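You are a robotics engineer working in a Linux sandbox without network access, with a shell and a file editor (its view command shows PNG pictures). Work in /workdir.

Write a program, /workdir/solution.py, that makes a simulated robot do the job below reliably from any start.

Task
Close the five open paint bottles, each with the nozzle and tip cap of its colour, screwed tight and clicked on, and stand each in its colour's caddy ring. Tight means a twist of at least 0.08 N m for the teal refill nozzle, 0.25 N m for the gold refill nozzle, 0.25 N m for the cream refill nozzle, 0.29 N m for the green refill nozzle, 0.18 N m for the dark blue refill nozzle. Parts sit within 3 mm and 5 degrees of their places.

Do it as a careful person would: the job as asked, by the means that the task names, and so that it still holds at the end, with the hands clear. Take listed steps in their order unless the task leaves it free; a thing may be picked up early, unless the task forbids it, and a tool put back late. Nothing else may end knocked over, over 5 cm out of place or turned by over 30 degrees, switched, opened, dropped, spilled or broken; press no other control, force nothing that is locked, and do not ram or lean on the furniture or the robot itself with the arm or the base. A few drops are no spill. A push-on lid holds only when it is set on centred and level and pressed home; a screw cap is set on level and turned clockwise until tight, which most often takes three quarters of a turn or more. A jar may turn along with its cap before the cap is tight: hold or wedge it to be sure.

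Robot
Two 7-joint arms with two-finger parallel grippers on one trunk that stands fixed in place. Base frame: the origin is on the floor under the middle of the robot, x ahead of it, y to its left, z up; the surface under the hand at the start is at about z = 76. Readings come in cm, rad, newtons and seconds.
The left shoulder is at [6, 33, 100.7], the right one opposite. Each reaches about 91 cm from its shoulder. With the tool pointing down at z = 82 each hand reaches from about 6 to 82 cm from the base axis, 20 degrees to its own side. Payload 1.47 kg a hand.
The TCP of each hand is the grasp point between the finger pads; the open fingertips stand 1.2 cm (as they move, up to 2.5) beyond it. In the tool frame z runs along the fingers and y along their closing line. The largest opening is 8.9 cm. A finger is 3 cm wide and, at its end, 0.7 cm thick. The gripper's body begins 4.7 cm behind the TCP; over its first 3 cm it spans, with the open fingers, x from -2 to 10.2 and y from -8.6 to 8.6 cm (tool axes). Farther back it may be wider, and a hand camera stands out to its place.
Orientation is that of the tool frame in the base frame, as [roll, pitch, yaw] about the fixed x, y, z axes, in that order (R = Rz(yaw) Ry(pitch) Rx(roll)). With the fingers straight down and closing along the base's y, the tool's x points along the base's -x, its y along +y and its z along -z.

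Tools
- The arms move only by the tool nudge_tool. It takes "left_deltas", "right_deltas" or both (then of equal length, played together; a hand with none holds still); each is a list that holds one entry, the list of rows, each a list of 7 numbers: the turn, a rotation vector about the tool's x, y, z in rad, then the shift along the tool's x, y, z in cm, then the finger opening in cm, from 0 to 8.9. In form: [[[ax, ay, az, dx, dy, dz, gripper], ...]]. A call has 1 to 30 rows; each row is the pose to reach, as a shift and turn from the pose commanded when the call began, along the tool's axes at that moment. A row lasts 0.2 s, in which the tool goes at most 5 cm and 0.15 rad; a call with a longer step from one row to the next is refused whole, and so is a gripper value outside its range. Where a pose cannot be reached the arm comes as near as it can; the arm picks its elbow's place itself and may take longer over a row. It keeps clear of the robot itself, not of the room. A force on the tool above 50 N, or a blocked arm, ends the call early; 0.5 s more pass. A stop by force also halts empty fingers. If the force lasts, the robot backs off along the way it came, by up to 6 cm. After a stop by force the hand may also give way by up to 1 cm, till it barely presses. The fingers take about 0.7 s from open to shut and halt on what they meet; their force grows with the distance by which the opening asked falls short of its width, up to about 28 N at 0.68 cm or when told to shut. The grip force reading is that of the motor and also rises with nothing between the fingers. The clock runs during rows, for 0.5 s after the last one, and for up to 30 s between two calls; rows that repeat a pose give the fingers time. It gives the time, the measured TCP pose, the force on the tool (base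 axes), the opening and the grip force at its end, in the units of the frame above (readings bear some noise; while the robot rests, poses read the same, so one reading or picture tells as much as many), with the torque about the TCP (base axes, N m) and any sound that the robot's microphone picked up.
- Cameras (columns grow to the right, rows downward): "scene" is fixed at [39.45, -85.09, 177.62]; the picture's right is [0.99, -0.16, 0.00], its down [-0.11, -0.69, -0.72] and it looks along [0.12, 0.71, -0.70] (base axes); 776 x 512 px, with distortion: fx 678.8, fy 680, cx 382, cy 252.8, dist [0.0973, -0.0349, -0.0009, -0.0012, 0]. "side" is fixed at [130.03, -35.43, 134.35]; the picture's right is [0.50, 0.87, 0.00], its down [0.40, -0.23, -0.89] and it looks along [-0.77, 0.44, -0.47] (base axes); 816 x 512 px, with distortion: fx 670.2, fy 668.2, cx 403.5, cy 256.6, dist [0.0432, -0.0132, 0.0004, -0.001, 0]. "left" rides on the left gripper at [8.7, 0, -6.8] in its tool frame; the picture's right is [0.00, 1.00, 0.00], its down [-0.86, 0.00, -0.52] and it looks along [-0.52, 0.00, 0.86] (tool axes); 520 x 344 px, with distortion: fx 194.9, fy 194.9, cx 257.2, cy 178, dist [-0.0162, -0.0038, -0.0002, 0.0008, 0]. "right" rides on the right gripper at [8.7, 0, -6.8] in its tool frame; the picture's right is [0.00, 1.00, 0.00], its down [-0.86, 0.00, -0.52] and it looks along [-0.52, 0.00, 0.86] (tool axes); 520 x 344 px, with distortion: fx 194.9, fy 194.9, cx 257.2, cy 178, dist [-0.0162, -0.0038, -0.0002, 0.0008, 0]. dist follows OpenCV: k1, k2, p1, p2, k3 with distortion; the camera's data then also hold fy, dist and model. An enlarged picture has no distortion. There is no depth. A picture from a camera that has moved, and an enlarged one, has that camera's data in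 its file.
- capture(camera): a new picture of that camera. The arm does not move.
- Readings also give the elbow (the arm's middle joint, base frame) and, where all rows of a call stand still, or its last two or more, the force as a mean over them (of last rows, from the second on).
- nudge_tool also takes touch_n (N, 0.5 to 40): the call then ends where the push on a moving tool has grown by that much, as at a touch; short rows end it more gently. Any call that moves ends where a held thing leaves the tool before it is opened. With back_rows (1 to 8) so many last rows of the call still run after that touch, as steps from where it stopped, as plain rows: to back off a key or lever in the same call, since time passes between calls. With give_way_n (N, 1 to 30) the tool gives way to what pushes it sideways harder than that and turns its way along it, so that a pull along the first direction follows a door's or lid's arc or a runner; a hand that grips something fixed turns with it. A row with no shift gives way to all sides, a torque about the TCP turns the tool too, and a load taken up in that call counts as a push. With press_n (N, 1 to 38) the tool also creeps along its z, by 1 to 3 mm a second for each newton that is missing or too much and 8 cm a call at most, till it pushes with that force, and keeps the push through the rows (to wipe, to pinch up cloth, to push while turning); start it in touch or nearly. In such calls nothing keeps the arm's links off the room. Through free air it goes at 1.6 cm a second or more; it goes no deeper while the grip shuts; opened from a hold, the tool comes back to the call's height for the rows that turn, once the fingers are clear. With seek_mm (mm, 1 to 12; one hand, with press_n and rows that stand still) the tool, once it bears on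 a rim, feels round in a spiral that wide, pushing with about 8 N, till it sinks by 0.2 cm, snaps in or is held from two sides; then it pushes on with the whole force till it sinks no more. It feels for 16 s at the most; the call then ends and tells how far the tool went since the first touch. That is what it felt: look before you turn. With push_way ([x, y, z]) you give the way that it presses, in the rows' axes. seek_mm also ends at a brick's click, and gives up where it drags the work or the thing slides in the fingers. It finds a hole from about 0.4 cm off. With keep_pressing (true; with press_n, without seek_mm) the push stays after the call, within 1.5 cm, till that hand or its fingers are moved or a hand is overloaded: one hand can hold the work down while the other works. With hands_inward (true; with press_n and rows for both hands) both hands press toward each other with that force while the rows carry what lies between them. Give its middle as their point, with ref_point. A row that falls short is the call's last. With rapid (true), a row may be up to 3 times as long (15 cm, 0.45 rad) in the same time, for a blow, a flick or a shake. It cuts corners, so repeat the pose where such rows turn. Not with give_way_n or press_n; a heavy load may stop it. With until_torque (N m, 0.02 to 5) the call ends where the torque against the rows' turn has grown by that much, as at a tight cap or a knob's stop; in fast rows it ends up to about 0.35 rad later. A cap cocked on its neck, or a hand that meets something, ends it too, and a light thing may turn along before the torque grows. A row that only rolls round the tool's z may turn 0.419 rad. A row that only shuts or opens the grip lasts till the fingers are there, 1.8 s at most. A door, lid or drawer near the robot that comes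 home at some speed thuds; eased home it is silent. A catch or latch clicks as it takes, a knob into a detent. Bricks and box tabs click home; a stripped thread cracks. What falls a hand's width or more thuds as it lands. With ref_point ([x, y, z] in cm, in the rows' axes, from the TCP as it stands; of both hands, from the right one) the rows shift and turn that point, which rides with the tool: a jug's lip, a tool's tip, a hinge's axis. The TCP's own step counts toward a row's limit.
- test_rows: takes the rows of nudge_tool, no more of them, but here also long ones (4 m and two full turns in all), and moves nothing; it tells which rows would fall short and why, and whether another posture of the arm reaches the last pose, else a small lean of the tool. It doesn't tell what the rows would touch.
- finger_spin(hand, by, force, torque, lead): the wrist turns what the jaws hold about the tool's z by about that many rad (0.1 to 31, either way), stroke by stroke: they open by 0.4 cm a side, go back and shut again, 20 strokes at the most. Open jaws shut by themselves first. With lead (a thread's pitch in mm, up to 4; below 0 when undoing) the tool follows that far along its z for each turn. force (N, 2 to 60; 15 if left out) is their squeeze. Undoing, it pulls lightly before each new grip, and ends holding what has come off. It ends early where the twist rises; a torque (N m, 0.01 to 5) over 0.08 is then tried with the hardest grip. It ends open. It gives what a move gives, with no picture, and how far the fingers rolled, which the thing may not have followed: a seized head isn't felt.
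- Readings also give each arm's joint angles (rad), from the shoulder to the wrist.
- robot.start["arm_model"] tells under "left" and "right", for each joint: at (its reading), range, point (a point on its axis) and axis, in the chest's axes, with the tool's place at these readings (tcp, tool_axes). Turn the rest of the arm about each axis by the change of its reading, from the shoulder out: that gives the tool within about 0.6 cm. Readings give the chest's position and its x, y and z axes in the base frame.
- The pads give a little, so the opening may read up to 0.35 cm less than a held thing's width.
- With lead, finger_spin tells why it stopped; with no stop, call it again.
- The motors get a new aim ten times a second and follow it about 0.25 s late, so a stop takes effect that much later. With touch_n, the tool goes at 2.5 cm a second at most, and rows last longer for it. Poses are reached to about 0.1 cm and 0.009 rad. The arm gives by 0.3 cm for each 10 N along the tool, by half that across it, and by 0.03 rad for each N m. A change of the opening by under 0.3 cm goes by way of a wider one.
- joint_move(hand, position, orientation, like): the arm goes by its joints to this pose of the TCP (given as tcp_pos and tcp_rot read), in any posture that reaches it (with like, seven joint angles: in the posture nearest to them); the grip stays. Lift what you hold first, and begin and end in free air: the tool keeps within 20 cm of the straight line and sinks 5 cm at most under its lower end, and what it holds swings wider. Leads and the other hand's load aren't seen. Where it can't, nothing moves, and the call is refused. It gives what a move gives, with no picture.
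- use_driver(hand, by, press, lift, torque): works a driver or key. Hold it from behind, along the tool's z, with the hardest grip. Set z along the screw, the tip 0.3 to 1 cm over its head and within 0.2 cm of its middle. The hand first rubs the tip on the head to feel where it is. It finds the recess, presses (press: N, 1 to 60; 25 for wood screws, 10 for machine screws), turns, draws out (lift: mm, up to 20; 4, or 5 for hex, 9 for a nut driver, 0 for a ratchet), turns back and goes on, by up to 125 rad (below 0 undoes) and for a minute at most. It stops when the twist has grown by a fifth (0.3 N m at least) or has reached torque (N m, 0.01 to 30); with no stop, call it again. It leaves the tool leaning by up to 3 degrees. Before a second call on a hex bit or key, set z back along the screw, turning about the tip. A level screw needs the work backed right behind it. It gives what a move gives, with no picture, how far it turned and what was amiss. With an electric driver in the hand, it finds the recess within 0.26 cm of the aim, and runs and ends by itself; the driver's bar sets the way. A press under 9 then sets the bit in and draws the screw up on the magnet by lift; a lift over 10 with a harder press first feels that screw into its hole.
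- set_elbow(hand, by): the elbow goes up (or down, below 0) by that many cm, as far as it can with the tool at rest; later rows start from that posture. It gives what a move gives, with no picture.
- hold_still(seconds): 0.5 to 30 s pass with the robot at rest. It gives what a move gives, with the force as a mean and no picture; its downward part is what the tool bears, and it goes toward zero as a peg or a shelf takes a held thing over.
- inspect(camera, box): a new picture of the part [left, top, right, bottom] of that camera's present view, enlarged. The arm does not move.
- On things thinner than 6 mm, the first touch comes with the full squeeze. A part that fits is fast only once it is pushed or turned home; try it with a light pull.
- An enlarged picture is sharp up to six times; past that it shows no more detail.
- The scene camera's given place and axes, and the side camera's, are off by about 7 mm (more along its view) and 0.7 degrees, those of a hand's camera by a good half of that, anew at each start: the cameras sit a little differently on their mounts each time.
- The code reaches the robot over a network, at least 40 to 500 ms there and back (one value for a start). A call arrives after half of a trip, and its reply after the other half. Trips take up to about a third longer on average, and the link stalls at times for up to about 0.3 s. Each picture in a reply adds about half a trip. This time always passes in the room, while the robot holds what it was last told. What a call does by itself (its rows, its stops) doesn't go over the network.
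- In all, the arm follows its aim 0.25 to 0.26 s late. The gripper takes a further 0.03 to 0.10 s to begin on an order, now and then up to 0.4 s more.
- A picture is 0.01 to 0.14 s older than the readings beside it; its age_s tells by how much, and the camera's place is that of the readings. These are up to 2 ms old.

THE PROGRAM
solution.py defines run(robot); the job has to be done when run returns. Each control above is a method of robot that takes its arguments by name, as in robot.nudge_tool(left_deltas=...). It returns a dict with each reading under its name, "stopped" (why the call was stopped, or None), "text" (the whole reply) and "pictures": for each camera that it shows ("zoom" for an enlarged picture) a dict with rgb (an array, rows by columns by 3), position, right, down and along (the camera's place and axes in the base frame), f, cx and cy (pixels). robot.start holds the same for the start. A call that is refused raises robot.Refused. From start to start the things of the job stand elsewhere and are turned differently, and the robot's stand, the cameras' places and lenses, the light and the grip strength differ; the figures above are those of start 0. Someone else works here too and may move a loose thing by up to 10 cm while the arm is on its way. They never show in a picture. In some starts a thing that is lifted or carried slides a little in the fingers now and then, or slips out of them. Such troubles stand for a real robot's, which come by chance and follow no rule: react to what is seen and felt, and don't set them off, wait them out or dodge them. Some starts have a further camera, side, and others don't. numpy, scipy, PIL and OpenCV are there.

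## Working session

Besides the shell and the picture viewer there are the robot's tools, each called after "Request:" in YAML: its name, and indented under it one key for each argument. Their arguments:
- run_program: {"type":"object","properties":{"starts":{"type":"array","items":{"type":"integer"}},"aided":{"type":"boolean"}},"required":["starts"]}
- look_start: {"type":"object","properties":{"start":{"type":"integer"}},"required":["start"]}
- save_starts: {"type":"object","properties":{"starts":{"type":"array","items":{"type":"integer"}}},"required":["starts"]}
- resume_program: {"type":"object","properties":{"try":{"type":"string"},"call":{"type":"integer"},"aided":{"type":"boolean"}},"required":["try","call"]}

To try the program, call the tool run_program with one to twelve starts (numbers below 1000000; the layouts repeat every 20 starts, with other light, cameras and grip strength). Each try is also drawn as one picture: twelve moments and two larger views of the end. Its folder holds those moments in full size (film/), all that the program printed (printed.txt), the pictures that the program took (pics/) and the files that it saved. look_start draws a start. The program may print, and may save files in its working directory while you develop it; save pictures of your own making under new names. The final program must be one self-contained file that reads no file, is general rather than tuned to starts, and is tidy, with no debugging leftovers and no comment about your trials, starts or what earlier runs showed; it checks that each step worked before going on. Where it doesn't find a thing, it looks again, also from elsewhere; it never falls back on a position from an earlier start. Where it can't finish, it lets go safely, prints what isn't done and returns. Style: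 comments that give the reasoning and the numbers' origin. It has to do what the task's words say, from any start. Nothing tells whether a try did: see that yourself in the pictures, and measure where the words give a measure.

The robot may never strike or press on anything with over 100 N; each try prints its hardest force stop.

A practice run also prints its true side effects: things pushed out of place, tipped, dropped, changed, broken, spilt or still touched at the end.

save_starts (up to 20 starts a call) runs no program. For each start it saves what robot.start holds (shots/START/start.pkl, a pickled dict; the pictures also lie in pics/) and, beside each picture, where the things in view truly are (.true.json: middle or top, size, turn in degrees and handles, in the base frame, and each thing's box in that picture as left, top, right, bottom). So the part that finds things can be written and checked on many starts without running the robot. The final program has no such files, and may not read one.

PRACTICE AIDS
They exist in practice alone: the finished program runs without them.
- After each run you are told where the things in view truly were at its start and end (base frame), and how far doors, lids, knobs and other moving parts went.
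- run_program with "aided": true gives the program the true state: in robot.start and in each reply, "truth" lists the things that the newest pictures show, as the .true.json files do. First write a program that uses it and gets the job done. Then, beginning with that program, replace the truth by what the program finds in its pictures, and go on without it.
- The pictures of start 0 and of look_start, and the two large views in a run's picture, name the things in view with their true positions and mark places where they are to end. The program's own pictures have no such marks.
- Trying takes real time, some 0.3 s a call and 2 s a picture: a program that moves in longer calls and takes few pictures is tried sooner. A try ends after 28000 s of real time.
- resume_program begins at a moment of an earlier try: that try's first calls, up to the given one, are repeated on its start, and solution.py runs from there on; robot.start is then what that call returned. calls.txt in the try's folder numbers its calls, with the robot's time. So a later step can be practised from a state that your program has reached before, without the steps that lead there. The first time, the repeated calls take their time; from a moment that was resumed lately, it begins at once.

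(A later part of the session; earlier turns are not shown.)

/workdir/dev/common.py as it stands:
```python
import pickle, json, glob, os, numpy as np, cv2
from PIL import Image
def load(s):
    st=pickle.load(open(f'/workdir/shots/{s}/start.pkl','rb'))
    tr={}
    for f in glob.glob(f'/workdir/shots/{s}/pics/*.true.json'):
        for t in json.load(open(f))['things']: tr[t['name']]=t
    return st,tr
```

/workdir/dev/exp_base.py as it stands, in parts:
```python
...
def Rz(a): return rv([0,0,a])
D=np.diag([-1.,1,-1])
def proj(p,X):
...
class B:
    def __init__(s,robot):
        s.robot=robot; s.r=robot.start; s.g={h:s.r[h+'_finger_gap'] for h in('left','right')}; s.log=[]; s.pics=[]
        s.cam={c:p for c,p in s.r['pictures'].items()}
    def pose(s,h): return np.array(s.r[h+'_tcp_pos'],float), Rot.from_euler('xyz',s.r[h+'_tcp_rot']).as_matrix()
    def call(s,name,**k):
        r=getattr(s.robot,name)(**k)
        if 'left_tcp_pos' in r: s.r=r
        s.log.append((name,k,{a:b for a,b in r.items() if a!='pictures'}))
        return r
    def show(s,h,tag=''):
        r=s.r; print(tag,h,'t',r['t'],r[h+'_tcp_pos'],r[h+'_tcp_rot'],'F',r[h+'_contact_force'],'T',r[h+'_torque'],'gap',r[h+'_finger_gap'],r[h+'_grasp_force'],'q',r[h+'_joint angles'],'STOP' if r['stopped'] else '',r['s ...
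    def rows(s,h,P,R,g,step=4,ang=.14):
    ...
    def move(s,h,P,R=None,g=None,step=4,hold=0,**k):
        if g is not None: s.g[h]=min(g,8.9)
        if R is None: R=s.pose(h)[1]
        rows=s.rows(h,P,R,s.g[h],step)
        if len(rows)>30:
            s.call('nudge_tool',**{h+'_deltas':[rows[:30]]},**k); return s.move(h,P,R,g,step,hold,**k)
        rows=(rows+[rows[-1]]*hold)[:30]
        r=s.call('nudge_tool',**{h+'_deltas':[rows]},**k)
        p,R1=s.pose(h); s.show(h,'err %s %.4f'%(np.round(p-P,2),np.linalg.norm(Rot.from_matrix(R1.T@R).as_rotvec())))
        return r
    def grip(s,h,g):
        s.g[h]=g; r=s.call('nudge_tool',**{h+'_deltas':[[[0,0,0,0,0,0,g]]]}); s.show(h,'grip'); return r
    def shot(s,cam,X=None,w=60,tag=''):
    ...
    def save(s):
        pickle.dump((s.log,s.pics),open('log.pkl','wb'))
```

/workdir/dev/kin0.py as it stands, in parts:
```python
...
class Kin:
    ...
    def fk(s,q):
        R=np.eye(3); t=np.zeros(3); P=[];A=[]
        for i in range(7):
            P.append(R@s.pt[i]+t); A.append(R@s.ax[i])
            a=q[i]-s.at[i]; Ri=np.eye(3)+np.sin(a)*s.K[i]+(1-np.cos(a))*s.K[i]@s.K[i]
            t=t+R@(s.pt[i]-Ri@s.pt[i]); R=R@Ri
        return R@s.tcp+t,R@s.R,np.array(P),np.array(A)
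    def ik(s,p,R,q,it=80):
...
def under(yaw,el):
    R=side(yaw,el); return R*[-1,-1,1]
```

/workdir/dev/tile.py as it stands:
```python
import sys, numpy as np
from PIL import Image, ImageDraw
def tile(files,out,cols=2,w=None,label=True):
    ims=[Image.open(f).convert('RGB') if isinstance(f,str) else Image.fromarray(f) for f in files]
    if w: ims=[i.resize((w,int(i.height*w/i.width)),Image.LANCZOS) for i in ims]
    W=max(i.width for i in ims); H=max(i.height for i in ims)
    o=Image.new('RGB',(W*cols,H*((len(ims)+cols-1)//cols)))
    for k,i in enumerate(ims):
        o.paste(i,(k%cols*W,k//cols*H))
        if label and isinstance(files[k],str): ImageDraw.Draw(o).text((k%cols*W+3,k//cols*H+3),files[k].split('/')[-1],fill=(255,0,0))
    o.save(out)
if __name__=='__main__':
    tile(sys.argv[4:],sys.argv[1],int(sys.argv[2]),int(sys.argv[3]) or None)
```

```bash
cd /workdir; python3 - <<'E'
import sys; sys.path.insert(0,'dev')
from common import *; from kin0 import *
np.set_printoptions(precision=2,suppress=True,linewidth=200)
def track(k,q,rows,W):
    p0,R0,_,_=k.fk(q); prev=np.zeros(6)
    for row in rows:
      for u in (.25,.5,.75,1):
        r=prev+(np.array(row[:6])-prev)*u
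        p=p0+R0@r[3:]; R=R0@Rot.from_rotvec(r[:3]).as_matrix()
        for _ in range(3):
            t,Rc,P,A=k.fk(q); e=np.r_[(p-t)/30,Rot.from_matrix(R@Rc.T).as_rotvec()]
            J=np.r_[np.cross(A,t-P).T/30,A.T]*W; q=q+W*(J.T@np.linalg.solve(J@J.T+1e-5*np.eye(6),e))
      prev=np.array(row[:6])
    return q
for run,s in(('003_start0',0),('004_start10',10)):
    log,pics=pickle.load(open(f'runs/{run}/log.pkl','rb')); st,_=load(s); last=st
    for n,a,r in log[:(100 if s==0 else 9)]:
        if n=='nudge_tool':
            h='left' if 'left_deltas' in a else 'right'; k=Kin(st,h); q0=np.array(last[h+'_joint angles']); q1=np.array(r[h+'_joint angles'])
            if np.abs(q1-q0).max()>.1:
                q=track(k,q0,a[h+'_deltas'][0],np.ones(7)); t,R,_,_=k.fk(q1)
                print(q1-q0,'pred err',q-q1,'fk err',t-r[h+'_tcp_pos'])
        if 't' in r and 'left_tcp_pos' in r: last=r
E
```

```text
[-0.01  0.12 -0.06 -0.1   0.02 -0.02 -0.08] pred err [ 0. -0. -0.  0. -0.  0.  0.] fk err [-0.01 -0.01  0.05]
[ 0.01 -0.11  0.07  0.1  -0.02  0.01  0.08] pred err [ 0.   -0.01 -0.    0.01 -0.    0.    0.  ] fk err [0.   0.03 0.04]
[-0.1   0.33 -0.22  0.01  0.1  -0.32 -0.35] pred err [ 0.02  0.   -0.01 -0.    0.    0.    0.  ] fk err [-0.01 -0.05  0.05]
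[-0.04 -0.15  0.06 -0.01 -0.28 -0.14  0.31] pred err [ 0.02  0.02 -0.02 -0.01 -0.   -0.    0.  ] fk err [-0.02  0.01  0.03]
[-0.15  0.01  0.13  0.01  0.03 -0.02  1.55] pred err [ 0.03 -0.01 -0.03 -0.   -0.01  0.01  0.  ] fk err [-0.04 -0.03 -0.04]
[ 0.05  0.21 -0.04 -0.08  0.29  0.16 -1.86] pred err [ 0.04  0.   -0.04  0.    0.   -0.   -0.01] fk err [-0.03  0.   -0.01]
[ 0.12  0.1   0.06 -0.07  0.03 -0.03  1.37] pred err [ 0.04  0.   -0.04  0.    0.01 -0.   -0.  ] fk err [-0.    0.    0.01]
[-0.05  0.13 -0.24 -0.13  0.12  0.04  1.09] pred err [-0.02 -0.    0.02 -0.   -0.01  0.    0.01] fk err [-0.01 -0.08  0.05]
[ 0.1  -0.77  0.08  0.89 -1.05 -0.31 -1.24] pred err [-0.01  0.01  0.    0.    0.   -0.01  0.  ] fk err [-0.02  0.05  0.03]
[ 0.82 -0.34 -1.08 -0.56  0.52  0.15 -1.27] pred err [-0.    0.07 -0.02  0.01  0.08 -0.01 -0.06] fk err [-0.02 -0.02  0.04]
[-0.03  0.37  0.08 -0.01 -0.38  0.17  0.42] pred err [-0.   -0.   -0.    0.    0.01 -0.   -0.01] fk err [-0.02 -0.11  0.09]
[-0.03  0.22 -0.11 -0.09 -0.24  0.04  0.05] pred err [-0.   -0.    0.01 -0.   -0.   -0.    0.  ] fk err [-0.02  0.02  0.  ]
[-0.59 -0.62  0.55 -0.25  0.77  0.16  0.38] pred err [-0.08  0.52  0.47 -0.04 -0.42 -0.48  0.35] fk err [-0.02  0.03 -0.02]
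```

```bash
cd /workdir
python3 - <<'E'
s=open('/workdir/dev/exp_base.py').read()
s=s.replace("""        r=getattr(s.robot,name)(**k)
""","""        if len(s.log)>s.maxcalls: raise RuntimeError('too many calls')
        r=getattr(s.robot,name)(**k)
        if 'out of reach' in r['text']: print([l for l in r['text'].split('\\n') if 'out of reach' in l]); raise RuntimeError('reach')
""").replace("s.log=[];","s.log=[]; s.maxcalls=120;")
s=s.replace("""    def grip(s""","""    def jm(s,h,P,R,like):
        q=Kin(s.robot.start,h).ik(np.array(P,float),R,like)
        r=s.call('joint_move',hand=h,position=list(map(float,P)),orientation=list(Rot.from_matrix(R).as_euler('xyz')),like=list(q)); s.show(h,'jm'); return r
    def grip(s""")
open('/workdir/dev/exp_base.py','w').write(s)
E
cat > dev/e3.py <<'E'
def run(robot):
    b=B(robot); t0=time.time(); col='green'; print('wall',t0)
    T={t['name']:t for t in robot.start['truth']}
    def tr(cam=None):
        r=b.call('capture',camera=cam or 'right')
        for t in r['truth']:
            T[t['name']]=t
            if t['name'].startswith(col) and 'cap' not in t['name']: print('      ',[v for k,v in t.items() if k not in('box','size')])
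    def mv(h,P,R=None,**k):
        b.move(h,P,R,**k); b.move(h,P,R,**k)
    def say(r): print('   TEXT',[l for l in r['text'].split('\n') if not l.startswith(('left_','right_','chest','t:'))])
    try:
        c=np.array(T[col+' refill bottle']['centre']); foot=c-[0,0,6.1]
        n=np.array(T[col+' refill nozzle']['centre']); nf=n-[0,0,2.1]
        Rr=Rz(3.4)@D
        b.jm('right',nf+[0,0,22],Rr,[.7,.1,-.4,1.8,0,1.2,.3])
        R=under(np.radians(10),np.radians(35)); P=foot+[0,0,4.4]-R[:,2]*1.0
        pre=P-R[:,2]*7
        b.jm('left',pre+[0,0,10],R,[.3,.4,.6,2.3,-1.7,1.,-.6])
        b.move('left',pre,R,g=7); mv('left',P,R); b.grip('left',0); b.shot('left',tag='vise')
        b.move('right',nf+[0,0,12],Rr,g=4); mv('right',nf+[0,0,2.8],Rr); b.grip('right',0)
        b.move('right',nf+[0,0,18.5],Rr); b.shot('right',b.pose('right')[0]+[0,0,-.5],55,'heldz'); tr()
        mv('right',foot+[0,0,12.2+2.5+1],Rr); b.shot('right',tag='hover'); b.shot('right',foot+[0,0,13.5],60,'hoverz'); b.shot('side',foot+[0,0,12],110,'hovers')
        r=b.move('right',foot+[0,0,12.],Rr,step=.3,touch_n=3); say(r); tr()
        b.shot('side',foot+[0,0,12],70,'set')
        for i in range(3):
            r=b.call('finger_spin',hand='right',by=6.28,force=15,torque=.33,lead=3); b.show('right','spin'); say(r); tr()
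            b.shot('side',foot+[0,0,12],70,'spun')
            if r['stopped'] or 'twist' in r['text'] : break
        b.g['right']=4
        b.move('right',foot+[0,0,22],None)
        b.shot('side',foot+[0,0,12],70,'screwed')
    finally:
        print('real',time.time()-t0); b.save()
E
cat dev/exp_base.py dev/kin0.py dev/e3.py > solution.py
```

```text
(no output)
```

Request:
run_program:
  starts: [10,30,50]
  aided: true

```text
start 10: the program ran to its end; ended at 122 s after 33 calls; force stops 0; side effects: refill green is still touched; picture: runs/005_start10/film.png
truly, at the start (base frame, cm): bottle caddy middle [67.8, -9.3, 79.0], turned -85.0 degrees; teal refill bottle middle [58.1, 32.1, 82.9], turned -174.0 degrees; gold refill bottle middle [71.7, 22.7, 82.9], turned 26.0 degrees; cream refill bottle middle [70.7, 31.0, 82.9], turned 53.0 degrees; green refill bottle middle [46.2, 4.5, 82.9], turned 35.0 degrees; dark blue refill bottle middle [43.7, 25.9, 82.9], turned -141.0 degrees; teal refill nozzle middle [53.0, -8.5, 78.9], turned -172.0 degrees; teal tip cap middle [41.6, -32.0, 77.9], turned -19.0 degrees; gold refill nozzle middle [68.1, -43.2, 78.9], turned -7.0 degrees; gold tip cap middle [59.2, -39.5, 77.9], turned -2.0 degrees; cream refill nozzle middle [71.2, -37.4, 78.9], turned 9.0 degrees; cream tip cap middle [43.8, -29.5, 77.9], turned -173.0 degrees; green refill nozzle middle [57.4, -17.2, 78.9], turned -127.0 degrees; green tip cap middle [48.1, -14.6, 77.9], turned -47.0 degrees; dark blue refill nozzle middle [48.4, -4.0, 78.9], turned 118.0 degrees; dark blue tip cap middle [59.3, -44.7, 76.6], turned 179.0 degrees
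truly, at the end (base frame, cm): bottle caddy middle [67.8, -9.3, 79.0], turned -85.0 degrees; teal refill bottle middle [58.1, 32.1, 82.9], turned -174.0 degrees; gold refill bottle middle [71.7, 22.7, 82.9], turned 26.0 degrees; cream refill bottle middle [70.7, 31.0, 82.9], turned 53.0 degrees; green refill bottle middle [46.2, 4.5, 82.9], turned 35.0 degrees; dark blue refill bottle middle [43.7, 25.9, 82.9], turned -141.0 degrees; teal refill nozzle middle [53.0, -8.5, 78.9], turned -172.0 degrees; teal tip cap middle [41.6, -32.0, 77.9], turned -19.0 degrees; gold refill nozzle middle [68.1, -43.2, 78.9], turned -7.0 degrees; gold tip cap middle [59.2, -39.5, 77.9], turned -2.0 degrees; cream refill nozzle middle [71.2, -37.4, 78.9], turned 9.0 degrees; cream tip cap middle [43.8, -29.5, 77.9], turned -173.0 degrees; green refill nozzle middle [46.2, 4.5, 90.0], turned -59.0 degrees; green tip cap middle [48.1, -14.6, 77.9], turned -47.0 degrees; dark blue refill nozzle middle [48.4, -4.0, 78.9], turned 118.0 degrees; dark blue tip cap middle [59.3, -44.7, 76.6], turned 179.0 degrees
, 0.005, 0.257] F [0.9, -0.6, -0.3] T [0.04, 0.05, 0.01] gap 2.46 28.3 q [0.935, 0.323, -0.213, 1.754, 0.077, 1.075, 0.44]  
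err [-0.24  0.06 -0.03] 0.0049 right t 21.5 [45.96, 4.56, 92.47] [-3.138, -0.003, 0.26] F [-0.2, 0.5, -0.1] T [0.01, 0.0, -0.01] gap 2.46 28.6 q [0.941, 0.3, -0.209, 1.791, 0.073, 1.054, 0.445]  
err [-0.16 -0.02  2.82] 0.0038 right t 23.9 [46.04, 4.48, 91.62] [-3.138, -0.001, 0.258] F [0.0, 0.9, 0.7] T [0.0, 0.01, -0.02] gap 2.46 27.6 q [0.937, 0.309, -0.208, 1.803, 0.075, 1.033, 0.442] STOP stopped in row 5 (right hand): the force on the tool changed by as much as was asked; the commanded pose now lies on the row's line, as far along as the tool got
   TEXT ["right joints allow a turn about the tool's z of: [3.142, -3.665]", "stopped in row 5 (right hand): the force on the tool changed by as much as was asked; the commanded pose now lies on the row's line, as far along as the tool got"]
       ['green refill bottle', [46.2, 4.5, 82.9], 35.0, 0, [76.8, 89.0]]
       ['green refill nozzle', [46.0, 4.5, 91.1], -129.0, 3, [88.9, 93.3]]
spin right t 56.2 [46.42, 4.44, 91.73] [-3.141, 0.0, -2.995] F [-0.1, 0.0, 0.9] T [0.0, 0.0, 0.01] gap 3.77 0.2 q [1.789, 1.19, -1.667, 1.695, 1.182, 1.613, 3.063]  
   TEXT ['fingers rolled: 6.283', 'strokes: 5']
       ['green refill bottle', [46.2, 4.5, 82.9], 35.0, 0, [76.8, 89.0]]
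       ['green refill nozzle', [46.7, 4.0, 90.4], -96.0, 21, [87.8, 93.0]]
spin right t 92.9 [46.26, 4.55, 91.56] [3.135, -0.002, 0.145] F [0.7, 0.3, 0.2] T [0.01, 0.03, 0.03] gap 3.88 0.0 q [1.426, 0.421, -0.78, 1.777, 0.323, 1.08, 0.389]  
   TEXT ['fingers rolled: 6.283', 'strokes: 4']
       ['green refill bottle', [46.2, 4.5, 82.9], 35.0, 0, [76.8, 89.0]]
       ['green refill nozzle', [46.2, 4.5, 90.3], -91.0, 0, [88.2, 92.4]]
spin right t 119.7 [46.12, 4.55, 91.3] [3.14, 0.002, -1.427] F [-0.9, -0.1, 0.3] T [0.0, -0.02, 0.06] gap 3.68 0.0 q [1.389, 0.405, -0.733, 1.789, 0.309, 1.066, 1.97] STOP the twist at the wrist rose to the torque asked for
   TEXT ['fingers rolled: 4.904', 'strokes: 4', 'stopped: the twist at the wrist rose to the torque asked for']
       ['green refill bottle', [46.2, 4.5, 82.9], 35.0, 1, [76.8, 89.0]]
       ['green refill nozzle', [46.2, 4.5, 90.0], -59.0, 1, [87.9, 92.1]]
err [-0.19  0.04 -0.12] 0.0012 right t 121.3 [46.01, 4.54, 98.68] [-3.142, 0.002, -1.427] F [0.5, 1.0, 0.1] T [-0.01, -0.01, 0.0] gap 4.02 0.0 q [1.393, 0.328, -0.75, 1.663, 0.237, 1.243, 2.019]  
real 186.7062063217163

start 30: the program ran to its end; ended at 106 s after 30 calls; force stops 0; side effects: refill green is still touched; picture: runs/005_start30/film.png
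truly, at the start (base frame, cm): bottle caddy middle [67.8, -9.3, 79.0], turned -85.0 degrees; teal refill bottle middle [58.1, 32.1, 82.9], turned -174.0 degrees; gold refill bottle middle [71.7, 22.7, 82.9], turned 26.0 degrees; cream refill bottle middle [70.7, 31.0, 82.9], turned 53.0 degrees; green refill bottle middle [46.2, 4.5, 82.9], turned 35.0 degrees; dark blue refill bottle middle [43.7, 25.9, 82.9], turned -141.0 degrees; teal refill nozzle middle [53.0, -8.5, 78.9], turned -172.0 degrees; teal tip cap middle [41.6, -32.0, 77.9], turned -19.0 degrees; gold refill nozzle middle [68.1, -43.2, 78.9], turned -7.0 degrees; gold tip cap middle [59.2, -39.5, 77.9], turned -2.0 degrees; cream refill nozzle middle [71.2, -37.4, 78.9], turned 9.0 degrees; cream tip cap middle [43.8, -29.5, 77.9], turned -173.0 degrees; green refill nozzle middle [57.4, -17.2, 78.9], turned -127.0 degrees; green tip cap middle [48.1, -14.6, 77.9], turned -47.0 degrees; dark blue refill nozzle middle [48.4, -4.0, 78.9], turned 118.0 degrees; dark blue tip cap middle [59.3, -44.7, 76.6], turned 179.0 degrees
truly, at the end (base frame, cm): bottle caddy middle [67.8, -9.3, 79.0], turned -85.0 degrees; teal refill bottle middle [58.1, 32.1, 82.9], turned -174.0 degrees; gold refill bottle middle [71.7, 22.7, 82.9], turned 26.0 degrees; cream refill bottle middle [70.7, 31.0, 82.9], turned 53.0 degrees; green refill bottle middle [46.3, 4.4, 82.9], turned 35.0 degrees; dark blue refill bottle middle [43.7, 25.9, 82.9], turned -141.0 degrees; teal refill nozzle middle [53.0, -8.5, 78.9], turned -172.0 degrees; teal tip cap middle [41.6, -32.0, 77.9], turned -19.0 degrees; gold refill nozzle middle [68.1, -43.2, 78.9], turned -7.0 degrees; gold tip cap middle [59.2, -39.5, 77.9], turned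 -2.0 degrees; cream refill nozzle middle [71.2, -37.4, 78.9], turned 9.0 degrees; cream tip cap middle [43.8, -29.5, 77.9], turned -173.0 degrees; green refill nozzle middle [46.3, 4.4, 90.0], turned -95.0 degrees; green tip cap middle [48.1, -14.6, 77.9], turned -47.0 degrees; dark blue refill nozzle middle [48.4, -4.0, 78.9], turned 118.0 degrees; dark blue tip cap middle [59.3, -44.7, 76.6], turned 179.0 degrees
97, 95.23] [-3.142, 0.0, 0.26] F [0.2, -0.8, -0.2] T [0.0, 0.01, -0.01] gap 2.42 28.3 q [0.607, 0.248, -0.337, 1.789, 0.091, 1.121, -0.019]  
       ['green refill bottle', [46.3, 4.4, 82.9], 35.0, 0, [76.8, 89.0]]
       ['green refill nozzle', [57.2, -17.0, 94.7], -127.0, 1, [92.6, 96.9]]
err [ 0.1  -0.45  0.23] 0.0016 right t 24.0 [46.3, 4.05, 92.73] [3.14, 0.0, 0.258] F [-0.6, 0.7, -0.8] T [0.04, 0.03, 0.01] gap 2.42 27.7 q [0.935, 0.298, -0.215, 1.785, 0.07, 1.066, 0.438]  
err [-0.02  0.17 -0.02] 0.0016 right t 25.0 [46.18, 4.67, 92.48] [-3.142, 0.0, 0.26] F [-0.4, 0.2, -0.7] T [-0.04, 0.03, 0.03] gap 2.42 27.7 q [0.939, 0.311, -0.209, 1.775, 0.072, 1.065, 0.443]  
err [0.02 0.16 2.76] 0.0016 right t 28.3 [46.22, 4.66, 91.56] [-3.142, 0.0, 0.26] F [0.6, 0.1, 0.6] T [-0.02, -0.02, 0.0] gap 2.42 27.0 q [0.934, 0.321, -0.204, 1.787, 0.075, 1.042, 0.442] STOP stopped in row 5 (right hand): the force on the tool changed by as much as was asked; the commanded pose now lies on the row's line, as far along as the tool got
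   TEXT ["right joints allow a turn about the tool's z of: [3.142, -3.665]", "stopped in row 5 (right hand): the force on the tool changed by as much as was asked; the commanded pose now lies on the row's line, as far along as the tool got"]
       ['green refill bottle', [46.3, 4.4, 82.9], 35.0, 0, [76.8, 89.0]]
       ['green refill nozzle', [46.2, 4.6, 91.1], -127.0, 1, [89.0, 93.2]]
spin right t 59.9 [46.14, 4.46, 91.25] [3.138, -0.005, -2.993] F [-0.1, -0.7, -0.1] T [0.03, 0.01, 0.0] gap 3.66 0.1 q [1.794, 1.192, -1.66, 1.707, 1.187, 1.607, 3.058]  
   TEXT ['fingers rolled: 6.283', 'strokes: 5']
       ['green refill bottle', [46.3, 4.4, 82.9], 35.0, 0, [76.8, 89.0]]
       ['green refill nozzle', [46.3, 4.4, 90.3], -109.0, 0, [88.2, 92.4]]
spin right t 102.9 [46.27, 4.44, 90.97] [-3.133, 0.014, 0.245] F [0.7, 0.9, 0.4] T [-0.01, 0.0, -0.02] gap 3.79 0.1 q [1.414, 0.429, -0.778, 1.782, 0.354, 1.08, 0.265] STOP the twist at the wrist rose to the torque asked for
   TEXT ['fingers rolled: 5.934', 'strokes: 5', 'stopped: the twist at the wrist rose to the torque asked for']
       ['green refill bottle', [46.3, 4.4, 82.9], 35.0, 0, [76.8, 89.0]]
       ['green refill nozzle', [46.3, 4.4, 90.0], -95.0, 0, [87.9, 92.1]]
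err [-0.04  0.16 -0.16] 0.0047 right t 105.6 [46.16, 4.66, 98.64] [-3.136, 0.012, 0.242] F [-0.1, -0.3, 0.0] T [-0.01, 0.01, 0.01] gap 3.98 0.1 q [1.414, 0.356, -0.791, 1.639, 0.274, 1.267, 0.325]  
real 164.84636807441711

start 50: the program ran to its end; ended at 78 s after 30 calls; force stops 0; side effects: refill green is still touched; picture: runs/005_start50/film.png
truly, at the start (base frame, cm): bottle caddy middle [67.8, -9.2, 79.0], turned -85.0 degrees; teal refill bottle middle [58.1, 32.1, 82.9], turned -174.0 degrees; gold refill bottle middle [71.7, 22.7, 82.9], turned 26.0 degrees; cream refill bottle middle [70.7, 31.0, 82.9], turned 53.0 degrees; green refill bottle middle [46.2, 4.5, 82.9], turned 35.0 degrees; dark blue refill bottle middle [43.7, 25.9, 82.9], turned -141.0 degrees; teal refill nozzle middle [53.0, -8.5, 78.9], turned -172.0 degrees; teal tip cap middle [41.6, -32.0, 77.9], turned -19.0 degrees; gold refill nozzle middle [68.1, -43.2, 78.9], turned -7.0 degrees; gold tip cap middle [59.2, -39.5, 77.9], turned -2.0 degrees; cream refill nozzle middle [71.2, -37.4, 78.9], turned 9.0 degrees; cream tip cap middle [43.8, -29.5, 77.9], turned -173.0 degrees; green refill nozzle middle [57.4, -17.2, 78.9], turned -127.0 degrees; green tip cap middle [48.1, -14.6, 77.9], turned -47.0 degrees; dark blue refill nozzle middle [48.4, -4.0, 78.9], turned 118.0 degrees; dark blue tip cap middle [59.3, -44.7, 76.6], turned 179.0 degrees
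truly, at the end (base frame, cm): bottle caddy middle [67.8, -9.2, 79.0], turned -85.0 degrees; teal refill bottle middle [58.1, 32.1, 82.9], turned -174.0 degrees; gold refill bottle middle [71.7, 22.7, 82.9], turned 26.0 degrees; cream refill bottle middle [70.7, 31.0, 82.9], turned 53.0 degrees; green refill bottle middle [46.2, 4.5, 82.9], turned 35.0 degrees; dark blue refill bottle middle [43.7, 25.9, 82.9], turned -141.0 degrees; teal refill nozzle middle [53.0, -8.5, 78.9], turned -172.0 degrees; teal tip cap middle [41.6, -32.0, 77.9], turned -19.0 degrees; gold refill nozzle middle [68.1, -43.2, 78.9], turned -7.0 degrees; gold tip cap middle [59.2, -39.5, 77.9], turned -2.0 degrees; cream refill nozzle middle [71.2, -37.4, 78.9], turned 9.0 degrees; cream tip cap middle [43.8, -29.5, 77.9], turned -173.0 degrees; green refill nozzle middle [46.2, 4.5, 90.0], turned 54.0 degrees; green tip cap middle [48.1, -14.6, 77.9], turned -47.0 degrees; dark blue refill nozzle middle [48.4, -4.0, 78.9], turned 118.0 degrees; dark blue tip cap middle [59.3, -44.7, 76.6], turned 179.0 degrees
.37] [-3.14, -0.002, 0.258] F [0.0, -0.3, -0.7] T [-0.01, 0.01, 0.03] gap 2.45 27.7 q [0.593, 0.244, -0.328, 1.789, 0.089, 1.121, -0.024]  
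       ['green refill bottle', [46.2, 4.5, 82.9], 35.0, 0, [76.8, 89.0]]
       ['green refill nozzle', [57.5, -17.2, 94.9], -128.0, 2, [92.7, 97.0]]
err [ 0.16  0.12 -0.  ] 0.0043 right t 19.8 [46.36, 4.62, 92.5] [-3.14, -0.004, 0.258] F [0.6, 0.3, -0.6] T [0.0, 0.04, -0.03] gap 2.45 28.1 q [0.934, 0.311, -0.208, 1.775, 0.072, 1.059, 0.443]  
err [-0.05 -0.02 -0.02] 0.0044 right t 20.7 [46.15, 4.48, 92.48] [3.138, 0.002, 0.26] F [-0.7, -0.1, -0.5] T [0.01, 0.01, 0.02] gap 2.45 27.8 q [0.935, 0.309, -0.206, 1.777, 0.07, 1.068, 0.443]  
err [-0.09 -0.07  2.22] 0.0044 right t 23.6 [46.11, 4.43, 91.02] [3.138, 0.002, 0.26] F [1.4, -0.1, 0.6] T [0.01, -0.01, 0.02] gap 2.45 27.9 q [0.932, 0.321, -0.202, 1.803, 0.072, 1.028, 0.442] STOP stopped in row 7 (right hand): the force on the tool changed by as much as was asked; the commanded pose now lies on the row's line, as far along as the tool got
   TEXT ["right joints allow a turn about the tool's z of: [3.142, -3.665]", "stopped in row 7 (right hand): the force on the tool changed by as much as was asked; the commanded pose now lies on the row's line, as far along as the tool got"]
       ['green refill bottle', [46.2, 4.5, 82.9], 35.0, 1, [76.8, 89.0]]
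       ['green refill nozzle', [46.2, 4.4, 90.5], -128.0, 1, [88.3, 92.6]]
spin right t 51.6 [46.14, 4.47, 90.77] [3.129, 0.013, 0.363] F [-0.8, -0.7, 1.0] T [0.01, 0.0, -0.01] gap 3.71 0.0 q [0.846, 0.33, -0.105, 1.789, 0.031, 1.04, 0.367]  
   TEXT ['fingers rolled: 6.283', 'strokes: 4']
       ['green refill bottle', [46.2, 4.5, 82.9], 35.0, 0, [76.8, 89.0]]
       ['green refill nozzle', [46.2, 4.4, 90.2], -122.0, 0, [88.1, 92.3]]
spin right t 76.6 [46.14, 4.4, 90.72] [3.141, 0.016, 1.431] F [-0.3, 0.9, -0.9] T [-0.01, 0.0, 0.02] gap 3.65 0.1 q [0.621, 0.328, 0.148, 1.796, -0.068, 1.035, -0.634] STOP the twist at the wrist rose to the torque asked for
   TEXT ['fingers rolled: 2.932', 'strokes: 4', 'stopped: the twist at the wrist rose to the torque asked for']
       ['green refill bottle', [46.2, 4.5, 82.9], 35.0, 0, [76.8, 89.0]]
       ['green refill nozzle', [46.2, 4.5, 90.0], 54.0, 0, [87.9, 92.1]]
err [-0.15  0.02 -0.09] 0.0000 right t 78.3 [46.05, 4.52, 98.71] [3.141, 0.016, 1.431] F [0.2, -0.6, -0.4] T [0.02, 0.02, 0.0] gap 3.96 0.0 q [0.616, 0.267, 0.162, 1.648, -0.056, 1.244, -0.641]  
real 129.27496075630188
```

```bash
cd /workdir; ls runs; cat runs/*5_start10/printed.txt | cut -c1-420; grep -h -E "^(wall|real)" runs/*start30/printed.txt runs/*start50/printed.txt
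```

```text
002_start0
003_start0
004_start10
005_start10
005_start30
005_start50
wall 1797877691.824773
jm right t 4.2 [57.45, -17.19, 98.86] [-3.138, 0.002, 0.26] F [0.8, 0.0, -0.5] T [0.0, -0.03, 0.01] gap 8.87 0.0 q [0.648, 0.234, -0.394, 1.707, 0.099, 1.222, -0.031]  
jm left t 6.7 [39.74, 3.37, 95.77] [-3.14, 0.963, -2.963] F [-0.3, -1.1, 0.0] T [-0.01, -0.01, -0.01] gap 8.88 0.0 q [0.272, -0.262, 0.738, 2.513, -1.147, 0.785, -1.096]  
err [-0.09 -0.14 -0.06] 0.0034 left t 8.0 [39.66, 3.22, 85.73] [-3.141, 0.96, -2.97] F [0.4, 0.5, -0.7] T [0.01, -0.01, -0.01] gap 6.97 0.0 q [0.239, 0.11, 0.819, 2.506, -1.525, 0.953, -0.698]  
err [-0.    0.11  0.01] 0.0046 left t 9.1 [45.39, 4.47, 81.78] [3.136, 0.957, -2.97] F [-0.6, -0.2, 0.0] T [0.01, -0.01, 0.04] gap 6.97 0.0 q [0.204, 0.321, 0.705, 2.414, -1.765, 0.983, -0.635]  
err [ 0.01 -0.01 -0.01] 0.0030 left t 10.0 [45.4, 4.35, 81.76] [3.138, 0.958, -2.969] F [-0.2, -0.3, -0.1] T [-0.02, 0.02, -0.01] gap 6.97 0.0 q [0.208, 0.325, 0.705, 2.41, -1.765, 0.986, -0.635]  
grip left t 11.8 [45.4, 4.35, 81.75] [3.138, 0.957, -2.969] F [0.5, -0.2, -0.2] T [0.0, 0.0, 0.01] gap 4.28 27.9 q [0.208, 0.325, 0.705, 2.41, -1.765, 0.986, -0.635]  
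err [ 0.13 -0.18 -0.18] 0.0054 right t 13.3 [57.53, -17.38, 88.62] [3.138, 0.004, 0.259] F [0.1, -0.8, 0.7] T [0.0, -0.01, 0.01] gap 3.95 0.0 q [0.623, 0.332, -0.361, 1.878, 0.136, 0.96, -0.058]  
err [ 0.05 -0.04  0.21] 0.0081 right t 14.6 [57.45, -17.24, 79.81] [-3.14, -0.003, 0.251] F [0.4, -0.2, 0.4] T [-0.01, 0.0, -0.01] gap 3.95 0.1 q [0.588, 0.473, -0.311, 1.957, 0.209, 0.74, -0.098]  
err [-0.07  0.14 -0.05] 0.0056 right t 15.5 [57.33, -17.06, 79.55] [-3.14, -0.004, 0.262] F [0.2, -0.3, -0.3] T [-0.01, 0.0, 0.03] gap 3.95 0.0 q [0.588, 0.475, -0.307, 1.96, 0.209, 0.733, -0.103]  
grip right t 16.6 [57.33, -17.05, 79.54] [-3.14, -0.004, 0.262] F [0.5, -0.8, -0.1] T [-0.04, -0.01, -0.02] gap 2.46 28.0 q [0.588, 0.475, -0.307, 1.96, 0.209, 0.733, -0.103]  
err [-0.08 -0.14 -0.01] 0.0044 right t 18.1 [57.32, -17.34, 95.29] [3.138, -0.002, 0.26] F [0.7, 0.2, -0.6] T [0.01, 0.03, -0.02] gap 2.46 28.0 q [0.606, 0.244, -0.342, 1.792, 0.086, 1.119, -0.024]  
       ['green refill bottle', [46.2, 4.5, 82.9], 35.0, 0, [76.8, 89.0]]
       ['green refill nozzle', [57.3, -17.2, 94.9], -129.0, 4, [92.6, 97.1]]
err [0.34 0.2  0.02] 0.0054 right t 20.6 [46.54, 4.7, 92.52] [3.14, 0.005, 0.257] F [0.9, -0.6, -0.3] T [0.04, 0.05, 0.01] gap 2.46 28.3 q [0.935, 0.323, -0.213, 1.754, 0.077, 1.075, 0.44]  
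err [-0.24  0.06 -0.03] 0.0049 right t 21.5 [45.96, 4.56, 92.47] [-3.138, -0.003, 0.26] F [-0.2, 0.5, -0.1] T [0.01, 0.0, -0.01] gap 2.46 28.6 q [0.941, 0.3, -0.209, 1.791, 0.073, 1.054, 0.445]  
err [-0.16 -0.02  2.82] 0.0038 right t 23.9 [46.04, 4.48, 91.62] [-3.138, -0.001, 0.258] F [0.0, 0.9, 0.7] T [0.0, 0.01, -0.02] gap 2.46 27.6 q [0.937, 0.309, -0.208, 1.803, 0.075, 1.033, 0.442] STOP stopped in row 5 (right hand): the force on the tool changed by as much as was asked; the commanded pose now lies on the row's line, as far along as the tool got
   TEXT ["right joints allow a turn about the tool's z of: [3.142, -3.665]", "stopped in row 5 (right hand): the force on the tool changed by as much as was asked; the commanded pose now lies on the row's line, as far along as the tool got"]
       ['green refill bottle', [46.2, 4.5, 82.9], 35.0, 0, [76.8, 89.0]]
       ['green refill nozzle', [46.0, 4.5, 91.1], -129.0, 3, [88.9, 93.3]]
spin right t 56.2 [46.42, 4.44, 91.73] [-3.141, 0.0, -2.995] F [-0.1, 0.0, 0.9] T [0.0, 0.0, 0.01] gap 3.77 0.2 q [1.789, 1.19, -1.667, 1.695, 1.182, 1.613, 3.063]  
   TEXT ['fingers rolled: 6.283', 'strokes: 5']
       ['green refill bottle', [46.2, 4.5, 82.9], 35.0, 0, [76.8, 89.0]]
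       ['green refill nozzle', [46.7, 4.0, 90.4], -96.0, 21, [87.8, 93.0]]
spin right t 92.9 [46.26, 4.55, 91.56] [3.135, -0.002, 0.145] F [0.7, 0.3, 0.2] T [0.01, 0.03, 0.03] gap 3.88 0.0 q [1.426, 0.421, -0.78, 1.777, 0.323, 1.08, 0.389]  
   TEXT ['fingers rolled: 6.283', 'strokes: 4']
       ['green refill bottle', [46.2, 4.5, 82.9], 35.0, 0, [76.8, 89.0]]
       ['green refill nozzle', [46.2, 4.5, 90.3], -91.0, 0, [88.2, 92.4]]
spin right t 119.7 [46.12, 4.55, 91.3] [3.14, 0.002, -1.427] F [-0.9, -0.1, 0.3] T [0.0, -0.02, 0.06] gap 3.68 0.0 q [1.389, 0.405, -0.733, 1.789, 0.309, 1.066, 1.97] STOP the twist at the wrist rose to the torque asked for
   TEXT ['fingers rolled: 4.904', 'strokes: 4', 'stopped: the twist at the wrist rose to the torque asked for']
       ['green refill bottle', [46.2, 4.5, 82.9], 35.0, 1, [76.8, 89.0]]
       ['green refill nozzle', [46.2, 4.5, 90.0], -59.0, 1, [87.9, 92.1]]
err [-0.19  0.04 -0.12] 0.0012 right t 121.3 [46.01, 4.54, 98.68] [-3.142, 0.002, -1.427] F [0.5, 1.0, 0.1] T [-0.01, -0.01, 0.0] gap 4.02 0.0 q [1.393, 0.328, -0.75, 1.663, 0.237, 1.243, 2.019]  
real 186.7062063217163
wall 1797877691.8185928
real 164.84636807441711
wall 1797877694.5051582
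real 129.27496075630188
```

```bash
cd /workdir
python3 - <<'E'
import sys,pickle; sys.path.insert(0,'dev')
from tile import tile
log,pics=pickle.load(open('runs/005_start50/log.pkl','rb'))
print([p['tag'] for p in pics])
import cv2
tile([cv2.resize(p['rgb'],(520,344),interpolation=cv2.INTER_AREA) for p in pics],'v/a.png',3)
E
```

```text
['vise', 'heldz', 'hover', 'hoverz', 'hovers', 'set', 'spun', 'spun', 'screwed']
```

View /workdir/v/a.png

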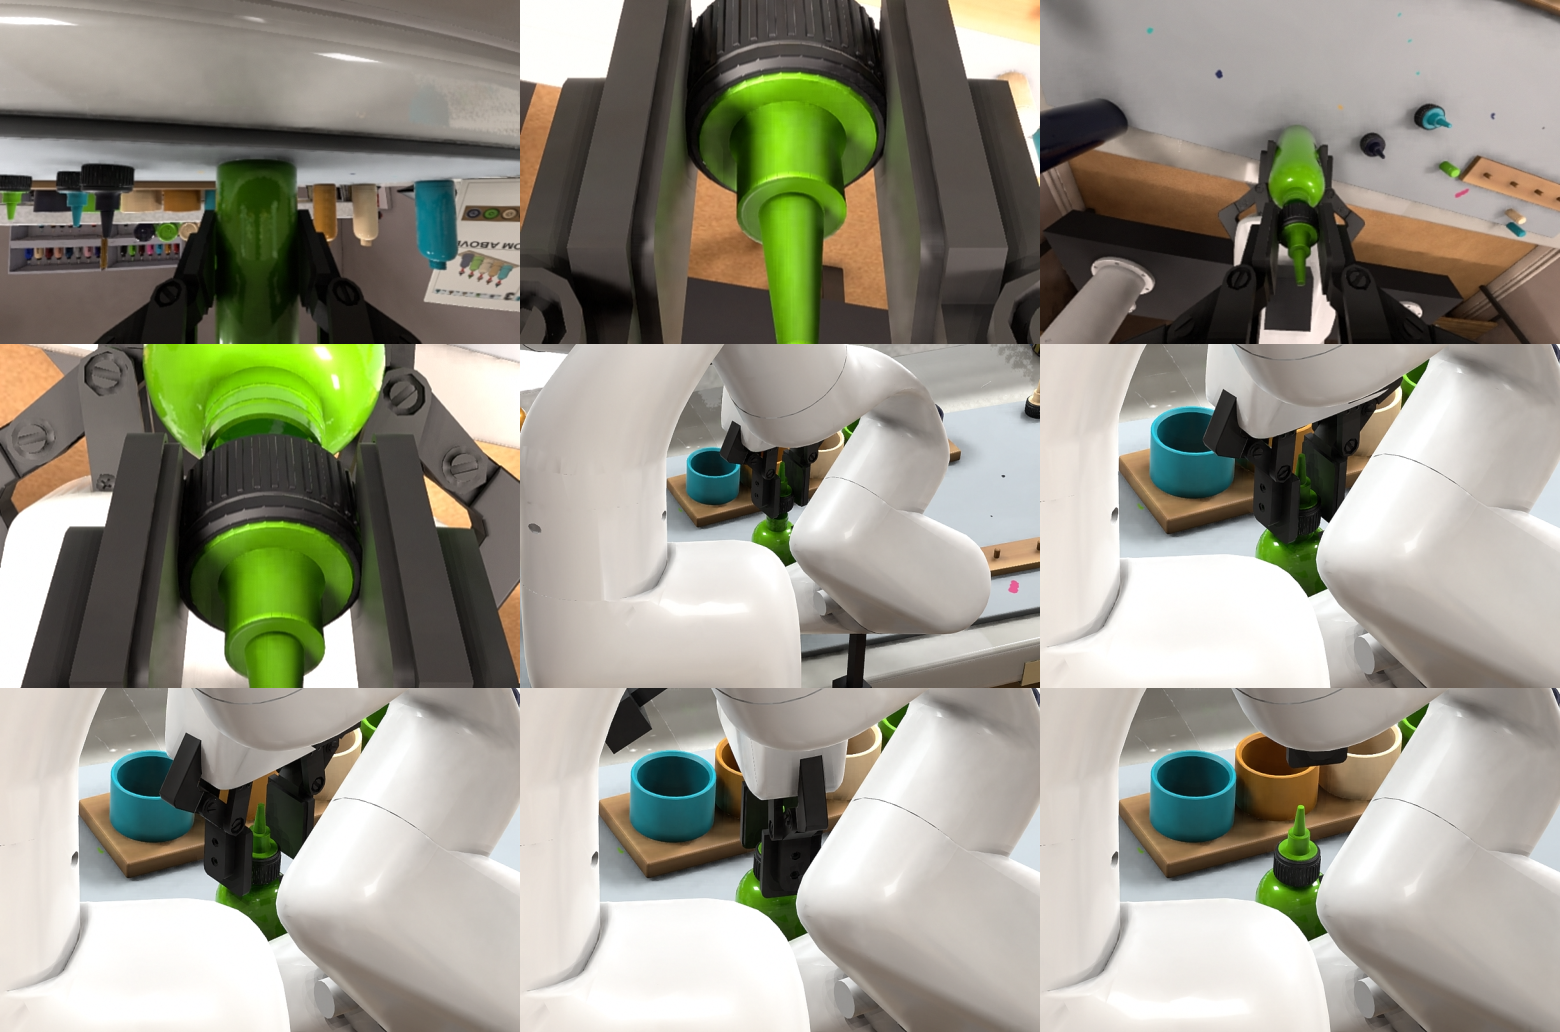

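```bash
cd /workdir; python3 - <<'E'
s=open('/workdir/dev/exp_base.py').read()
s=s.replace("""s.show(h,'err %s %.4f'%(np.round(p-P,2),np.linalg.norm(Rot.from_matrix(R1.T@R).as_rotvec())))""","""s.err=p-P
        if not s.quiet: s.show(h,'err %s %.4f'%(np.round(p-P,2),np.linalg.norm(Rot.from_matrix(R1.T@R).as_rotvec())))""").replace("s.maxcalls=120;","s.maxcalls=260; s.quiet=True;")
s=s.replace("""'q',r[h+'_joint angles'],'STOP' if r['stopped'] else '',r['stopped'] or '')""","""'q7',r[h+'_joint angles'][6],(r['stopped'] or '')[:70],[l for l in r['text'].split('\\n') if not l.startswith(('left','right','chest','t:','stopped'))],file=LOG)""")
s=s.replace("D=np.diag","LOG=open('log.txt','w')\nD=np.diag")
s=s.replace("        pickle.dump","        LOG.flush(); pickle.dump")
open('/workdir/dev/exp_base.py','w').write(s)
E
cat > dev/e4.py <<'E'
def P_(*a): print(*a,file=LOG)
def servo_test(b):
    rng=np.random.default_rng(0); Rr=Rz(2.5)@D
    b.jm('right',[50,-15,100],Rr,[.7,.1,-.4,1.8,0,1.2,.3])
    for mode in range(4):
      for k in range(4):
        P=np.array([50,-10,97])+rng.uniform(-5,5,3)*[1,1,.5]; b.move('right',P,Rr); out=[np.round(b.err,2)]
        for i in range(4):
            p,R=b.pose('right'); gain=[1,.6,1,.8][mode]; n=[1,1,4,3][mode]
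            d=R.T@(P-p)*gain; w=Rot.from_matrix(R.T@Rr).as_rotvec()*gain*(mode!=3)
            b.call('nudge_tool',right_deltas=[[[*map(float,w*j/n),*map(float,d*j/n),8.9] for j in range(1,n+1)]]); out.append(np.round(b.pose('right')[0]-P,2))
        P_(mode,*out)
def profile_views(b,T):
    h='right'
    def look(X,yaw,el,dist,like,w,tag):
        R=under(np.radians(yaw),np.radians(el+31.16)); a=R@[-.5174,0,.8557]
        P=np.array(X)-a*dist-R@[8.7,0,-6.8]
        b.jm(h,P+[0,0,8],R,like); b.move(h,P,R); b.shot(h,X,w,tag); b.shot(h,tag=tag+'wide'); b.move(h,P+[0,0,8],R)
    b.jm('left',[30,45,115],Rz(1.)@D,[0,-.3,.3,2,0,1.4,-1.5])
    lk=[.3,.4,.6,2.3,1.7,1.,.6]
    look([56.1,-18,78.9],-35,15,20,lk,44,'nozzle')
    look([53.9,-13.6,77.9],-10,15,22,lk,44,'cap')
    look([56,22.1,87],35,15,22,lk,44,'neck')
    look([56,22.1,83],35,15,27,lk,75,'bottle')
    look([72.5,4,80],10,25,24,lk,50,'ring')
    look([80,-10,82],-10,10,35,lk,150,'board')
def run(robot):
    b=B(robot); t0=time.time()
    T={t['name']:t for t in robot.start['truth']}
    cx=T['bottle caddy']['centre'][0]
    col={678:'green',701:'teal',673:'dark blue',694:'prof',622:'servo'}[round(cx*10)]
    def tr(cam=None):
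        r=b.call('capture',camera=cam or 'right')
        for t in r['truth']:
            T[t['name']]=t
            if t['name'].startswith(col): P_('      ',[v for k,v in t.items() if k not in('box','size')])
    def mv(h,P,R=None,tol=.05,**k):
        b.move(h,P,R,**k)
        for i in range(4):
            if np.abs(b.err).max()<tol: break
            p,R0=b.pose(h); d=-R0.T@b.err*.8; w=Rot.from_matrix(R0.T@R).as_rotvec()*.8
            b.call('nudge_tool',**{h+'_deltas':[[[*map(float,w*j/2),*map(float,d*j/2),b.g[h]] for j in (1,2)]]}); b.err=b.pose(h)[0]-P
        P_('mv',i,np.round(b.err,2))
    def roll(a,step,**k):
        n=int(np.ceil(abs(a)/step)); r=b.call('nudge_tool',right_deltas=[[[0,0,a*j/n,0,0,0,b.g['right']] for j in range(1,n+1)]],**k); b.show('right','roll %.2f'%a); return r
    try:
        if col=='servo': return servo_test(b)
        if col=='prof': return profile_views(b,T)
        c=np.array(T[col+' refill bottle']['centre']); foot=c-[0,0,6.1]
        n=np.array(T[col+' refill nozzle']['centre']); nf=n-[0,0,2.1]
        Rr=Rz(2.0)@D
        b.jm('right',nf+[0,0,22],Rr,[.7,.1,-.4,1.8,0,1.2,1.5])
        R=under(np.radians(10),np.radians(35)); P=foot+[0,0,4.4]-R[:,2]*1.0
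        pre=P-R[:,2]*7
        b.jm('left',pre+[0,0,10],R,[.3,.4,.6,2.3,-1.7,1.,-.6])
        b.move('left',pre,R,g=7); mv('left',P,R); b.grip('left',0)
        b.move('right',nf+[0,0,12],Rr,g=4); mv('right',nf+[0,0,2.8],Rr); b.grip('right',0)
        b.move('right',nf+[0,0,18.5],Rr); tr()
        p,_=b.pose('right'); off=p-np.array(T[col+' refill nozzle']['centre']); off[2]=0
        foot=np.array(T[col+' refill bottle']['centre'])-[0,0,6.1]
        b.move('right',foot+[0,0,18.5],Rr); Rr=Rz(np.pi-.3+[0,0,0][0]-.0)@D if 0 else Rr
        q7=b.r['right_joint angles'][6]; roll(q7-2.5 if 0 else -(2.4-q7),.3); Rr=b.pose('right')[1]; Rr=Rz(np.arctan2(-Rr[1,0],-Rr[0,0]))@D
        tr(); p,_=b.pose('right'); off=p-np.array(T[col+' refill nozzle']['centre']); off[2]=0
        mv('right',foot+off+[0,0,12.2+2.8+.3],Rr); tr()
        r=b.move('right',foot+off+[0,0,13.6],Rr,step=.1,touch_n=3); b.show('right','touch'); tr()
        for s_ in range(3):
            r=roll(5.0,.25,press_n=4,until_torque=.06); tr()
            if r['stopped']: break
            b.grip('right',3.6); roll(-5.0,.4); b.grip('right',0)
        if b.r['right_joint angles'][6]<-1.: b.grip('right',3.6); roll(-2.0,.4); b.grip('right',0)
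        for i in range(14 if col!='green' else 7):
            roll(.1,.05)
        b.call('hold_still',seconds=1); b.show('right','still'); tr()
        b.grip('right',4); b.move('right',foot+[0,0,22],None); tr()
        # cap
        n=np.array(T[col+' tip cap']['centre']); nf=n-[0,0,1.1]
        Rr=Rz(2.5)@D
        b.move('right',nf+[0,0,24],None); b.jm('right',nf+[0,0,22],Rr,[.7,.1,-.4,1.8,0,1.2,1.])
        b.move('right',nf+[0,0,10],Rr,g=3); mv('right',nf+[0,0,3.0],Rr); b.grip('right',0)
        b.move('right',nf+[0,0,21],Rr); b.shot('right',b.pose('right')[0]+[0,0,-1.5],55,'heldz'); b.move('right',foot+[0,0,21],Rr); tr()
        p,_=b.pose('right'); off=p-np.array(T[col+' tip cap']['centre']); off[2]=0
        foot=np.array(T[col+' refill nozzle']['centre'])*[1,1,0]+[0,0,76.8]
        mv('right',foot+off+[0,0,15.3+3+.3],Rr); b.shot('right',foot+[0,0,15],55,'caphover')
        r=b.move('right',foot+off+[0,0,15.5],Rr,step=.15,touch_n=2); b.show('right','touch'); tr()
        for i in range(10):
            r=b.call('nudge_tool',right_deltas=[[[0,0,0,0,0,.075,0],[0,0,0,0,0,.15,0]]]); b.show('right','push')
            if b.r['right_contact_force'][2]>32: break
        tr(); b.shot('right',foot+[0,0,15],55,'cappressed')
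        for i in range(8):
            r=b.call('nudge_tool',right_deltas=[[[0,0,0,0,0,-.1,0],[0,0,0,0,0,-.2,0]]]); b.show('right','pull')
            if b.r['right_contact_force'][2]<-2: break
        b.grip('right',4); mv('right',foot+[0,0,11.1+2.6],Rr); b.shot('right',foot+[0,0,14],60,'collar'); b.grip('right',0); tr()
        b.grip('left',7); b.move('left',pre,R); b.move('left',pre+[-3,15,20],R)
        cd=T['bottle caddy']; a=np.radians(cd['yaw']); k={'teal':-2,'green':1,'dark blue':2}[col]
        ring=np.array(cd['centre'])+np.array([np.cos(a),np.sin(a),0])*k*6.0; ring[2]=77.6
        b.move('right',foot+[0,0,13.7+6],Rr); mv('right',ring+[0,0,13.7+4.2],Rr); tr(); b.shot('right',ring+[0,0,4],60,'ringhover')
        r=b.move('right',ring+[0,0,13.],Rr,step=.3,touch_n=4); b.show('right','touch'); tr()
        b.grip('right',4); b.move('right',ring+[0,0,24],Rr); tr(); b.shot('right',ring+[0,0,8],120,'end')
    finally:
        print('real',time.time()-t0); b.save()
E
cat dev/exp_base.py dev/kin0.py dev/e4.py > solution.py
```

```text
(no output)
```

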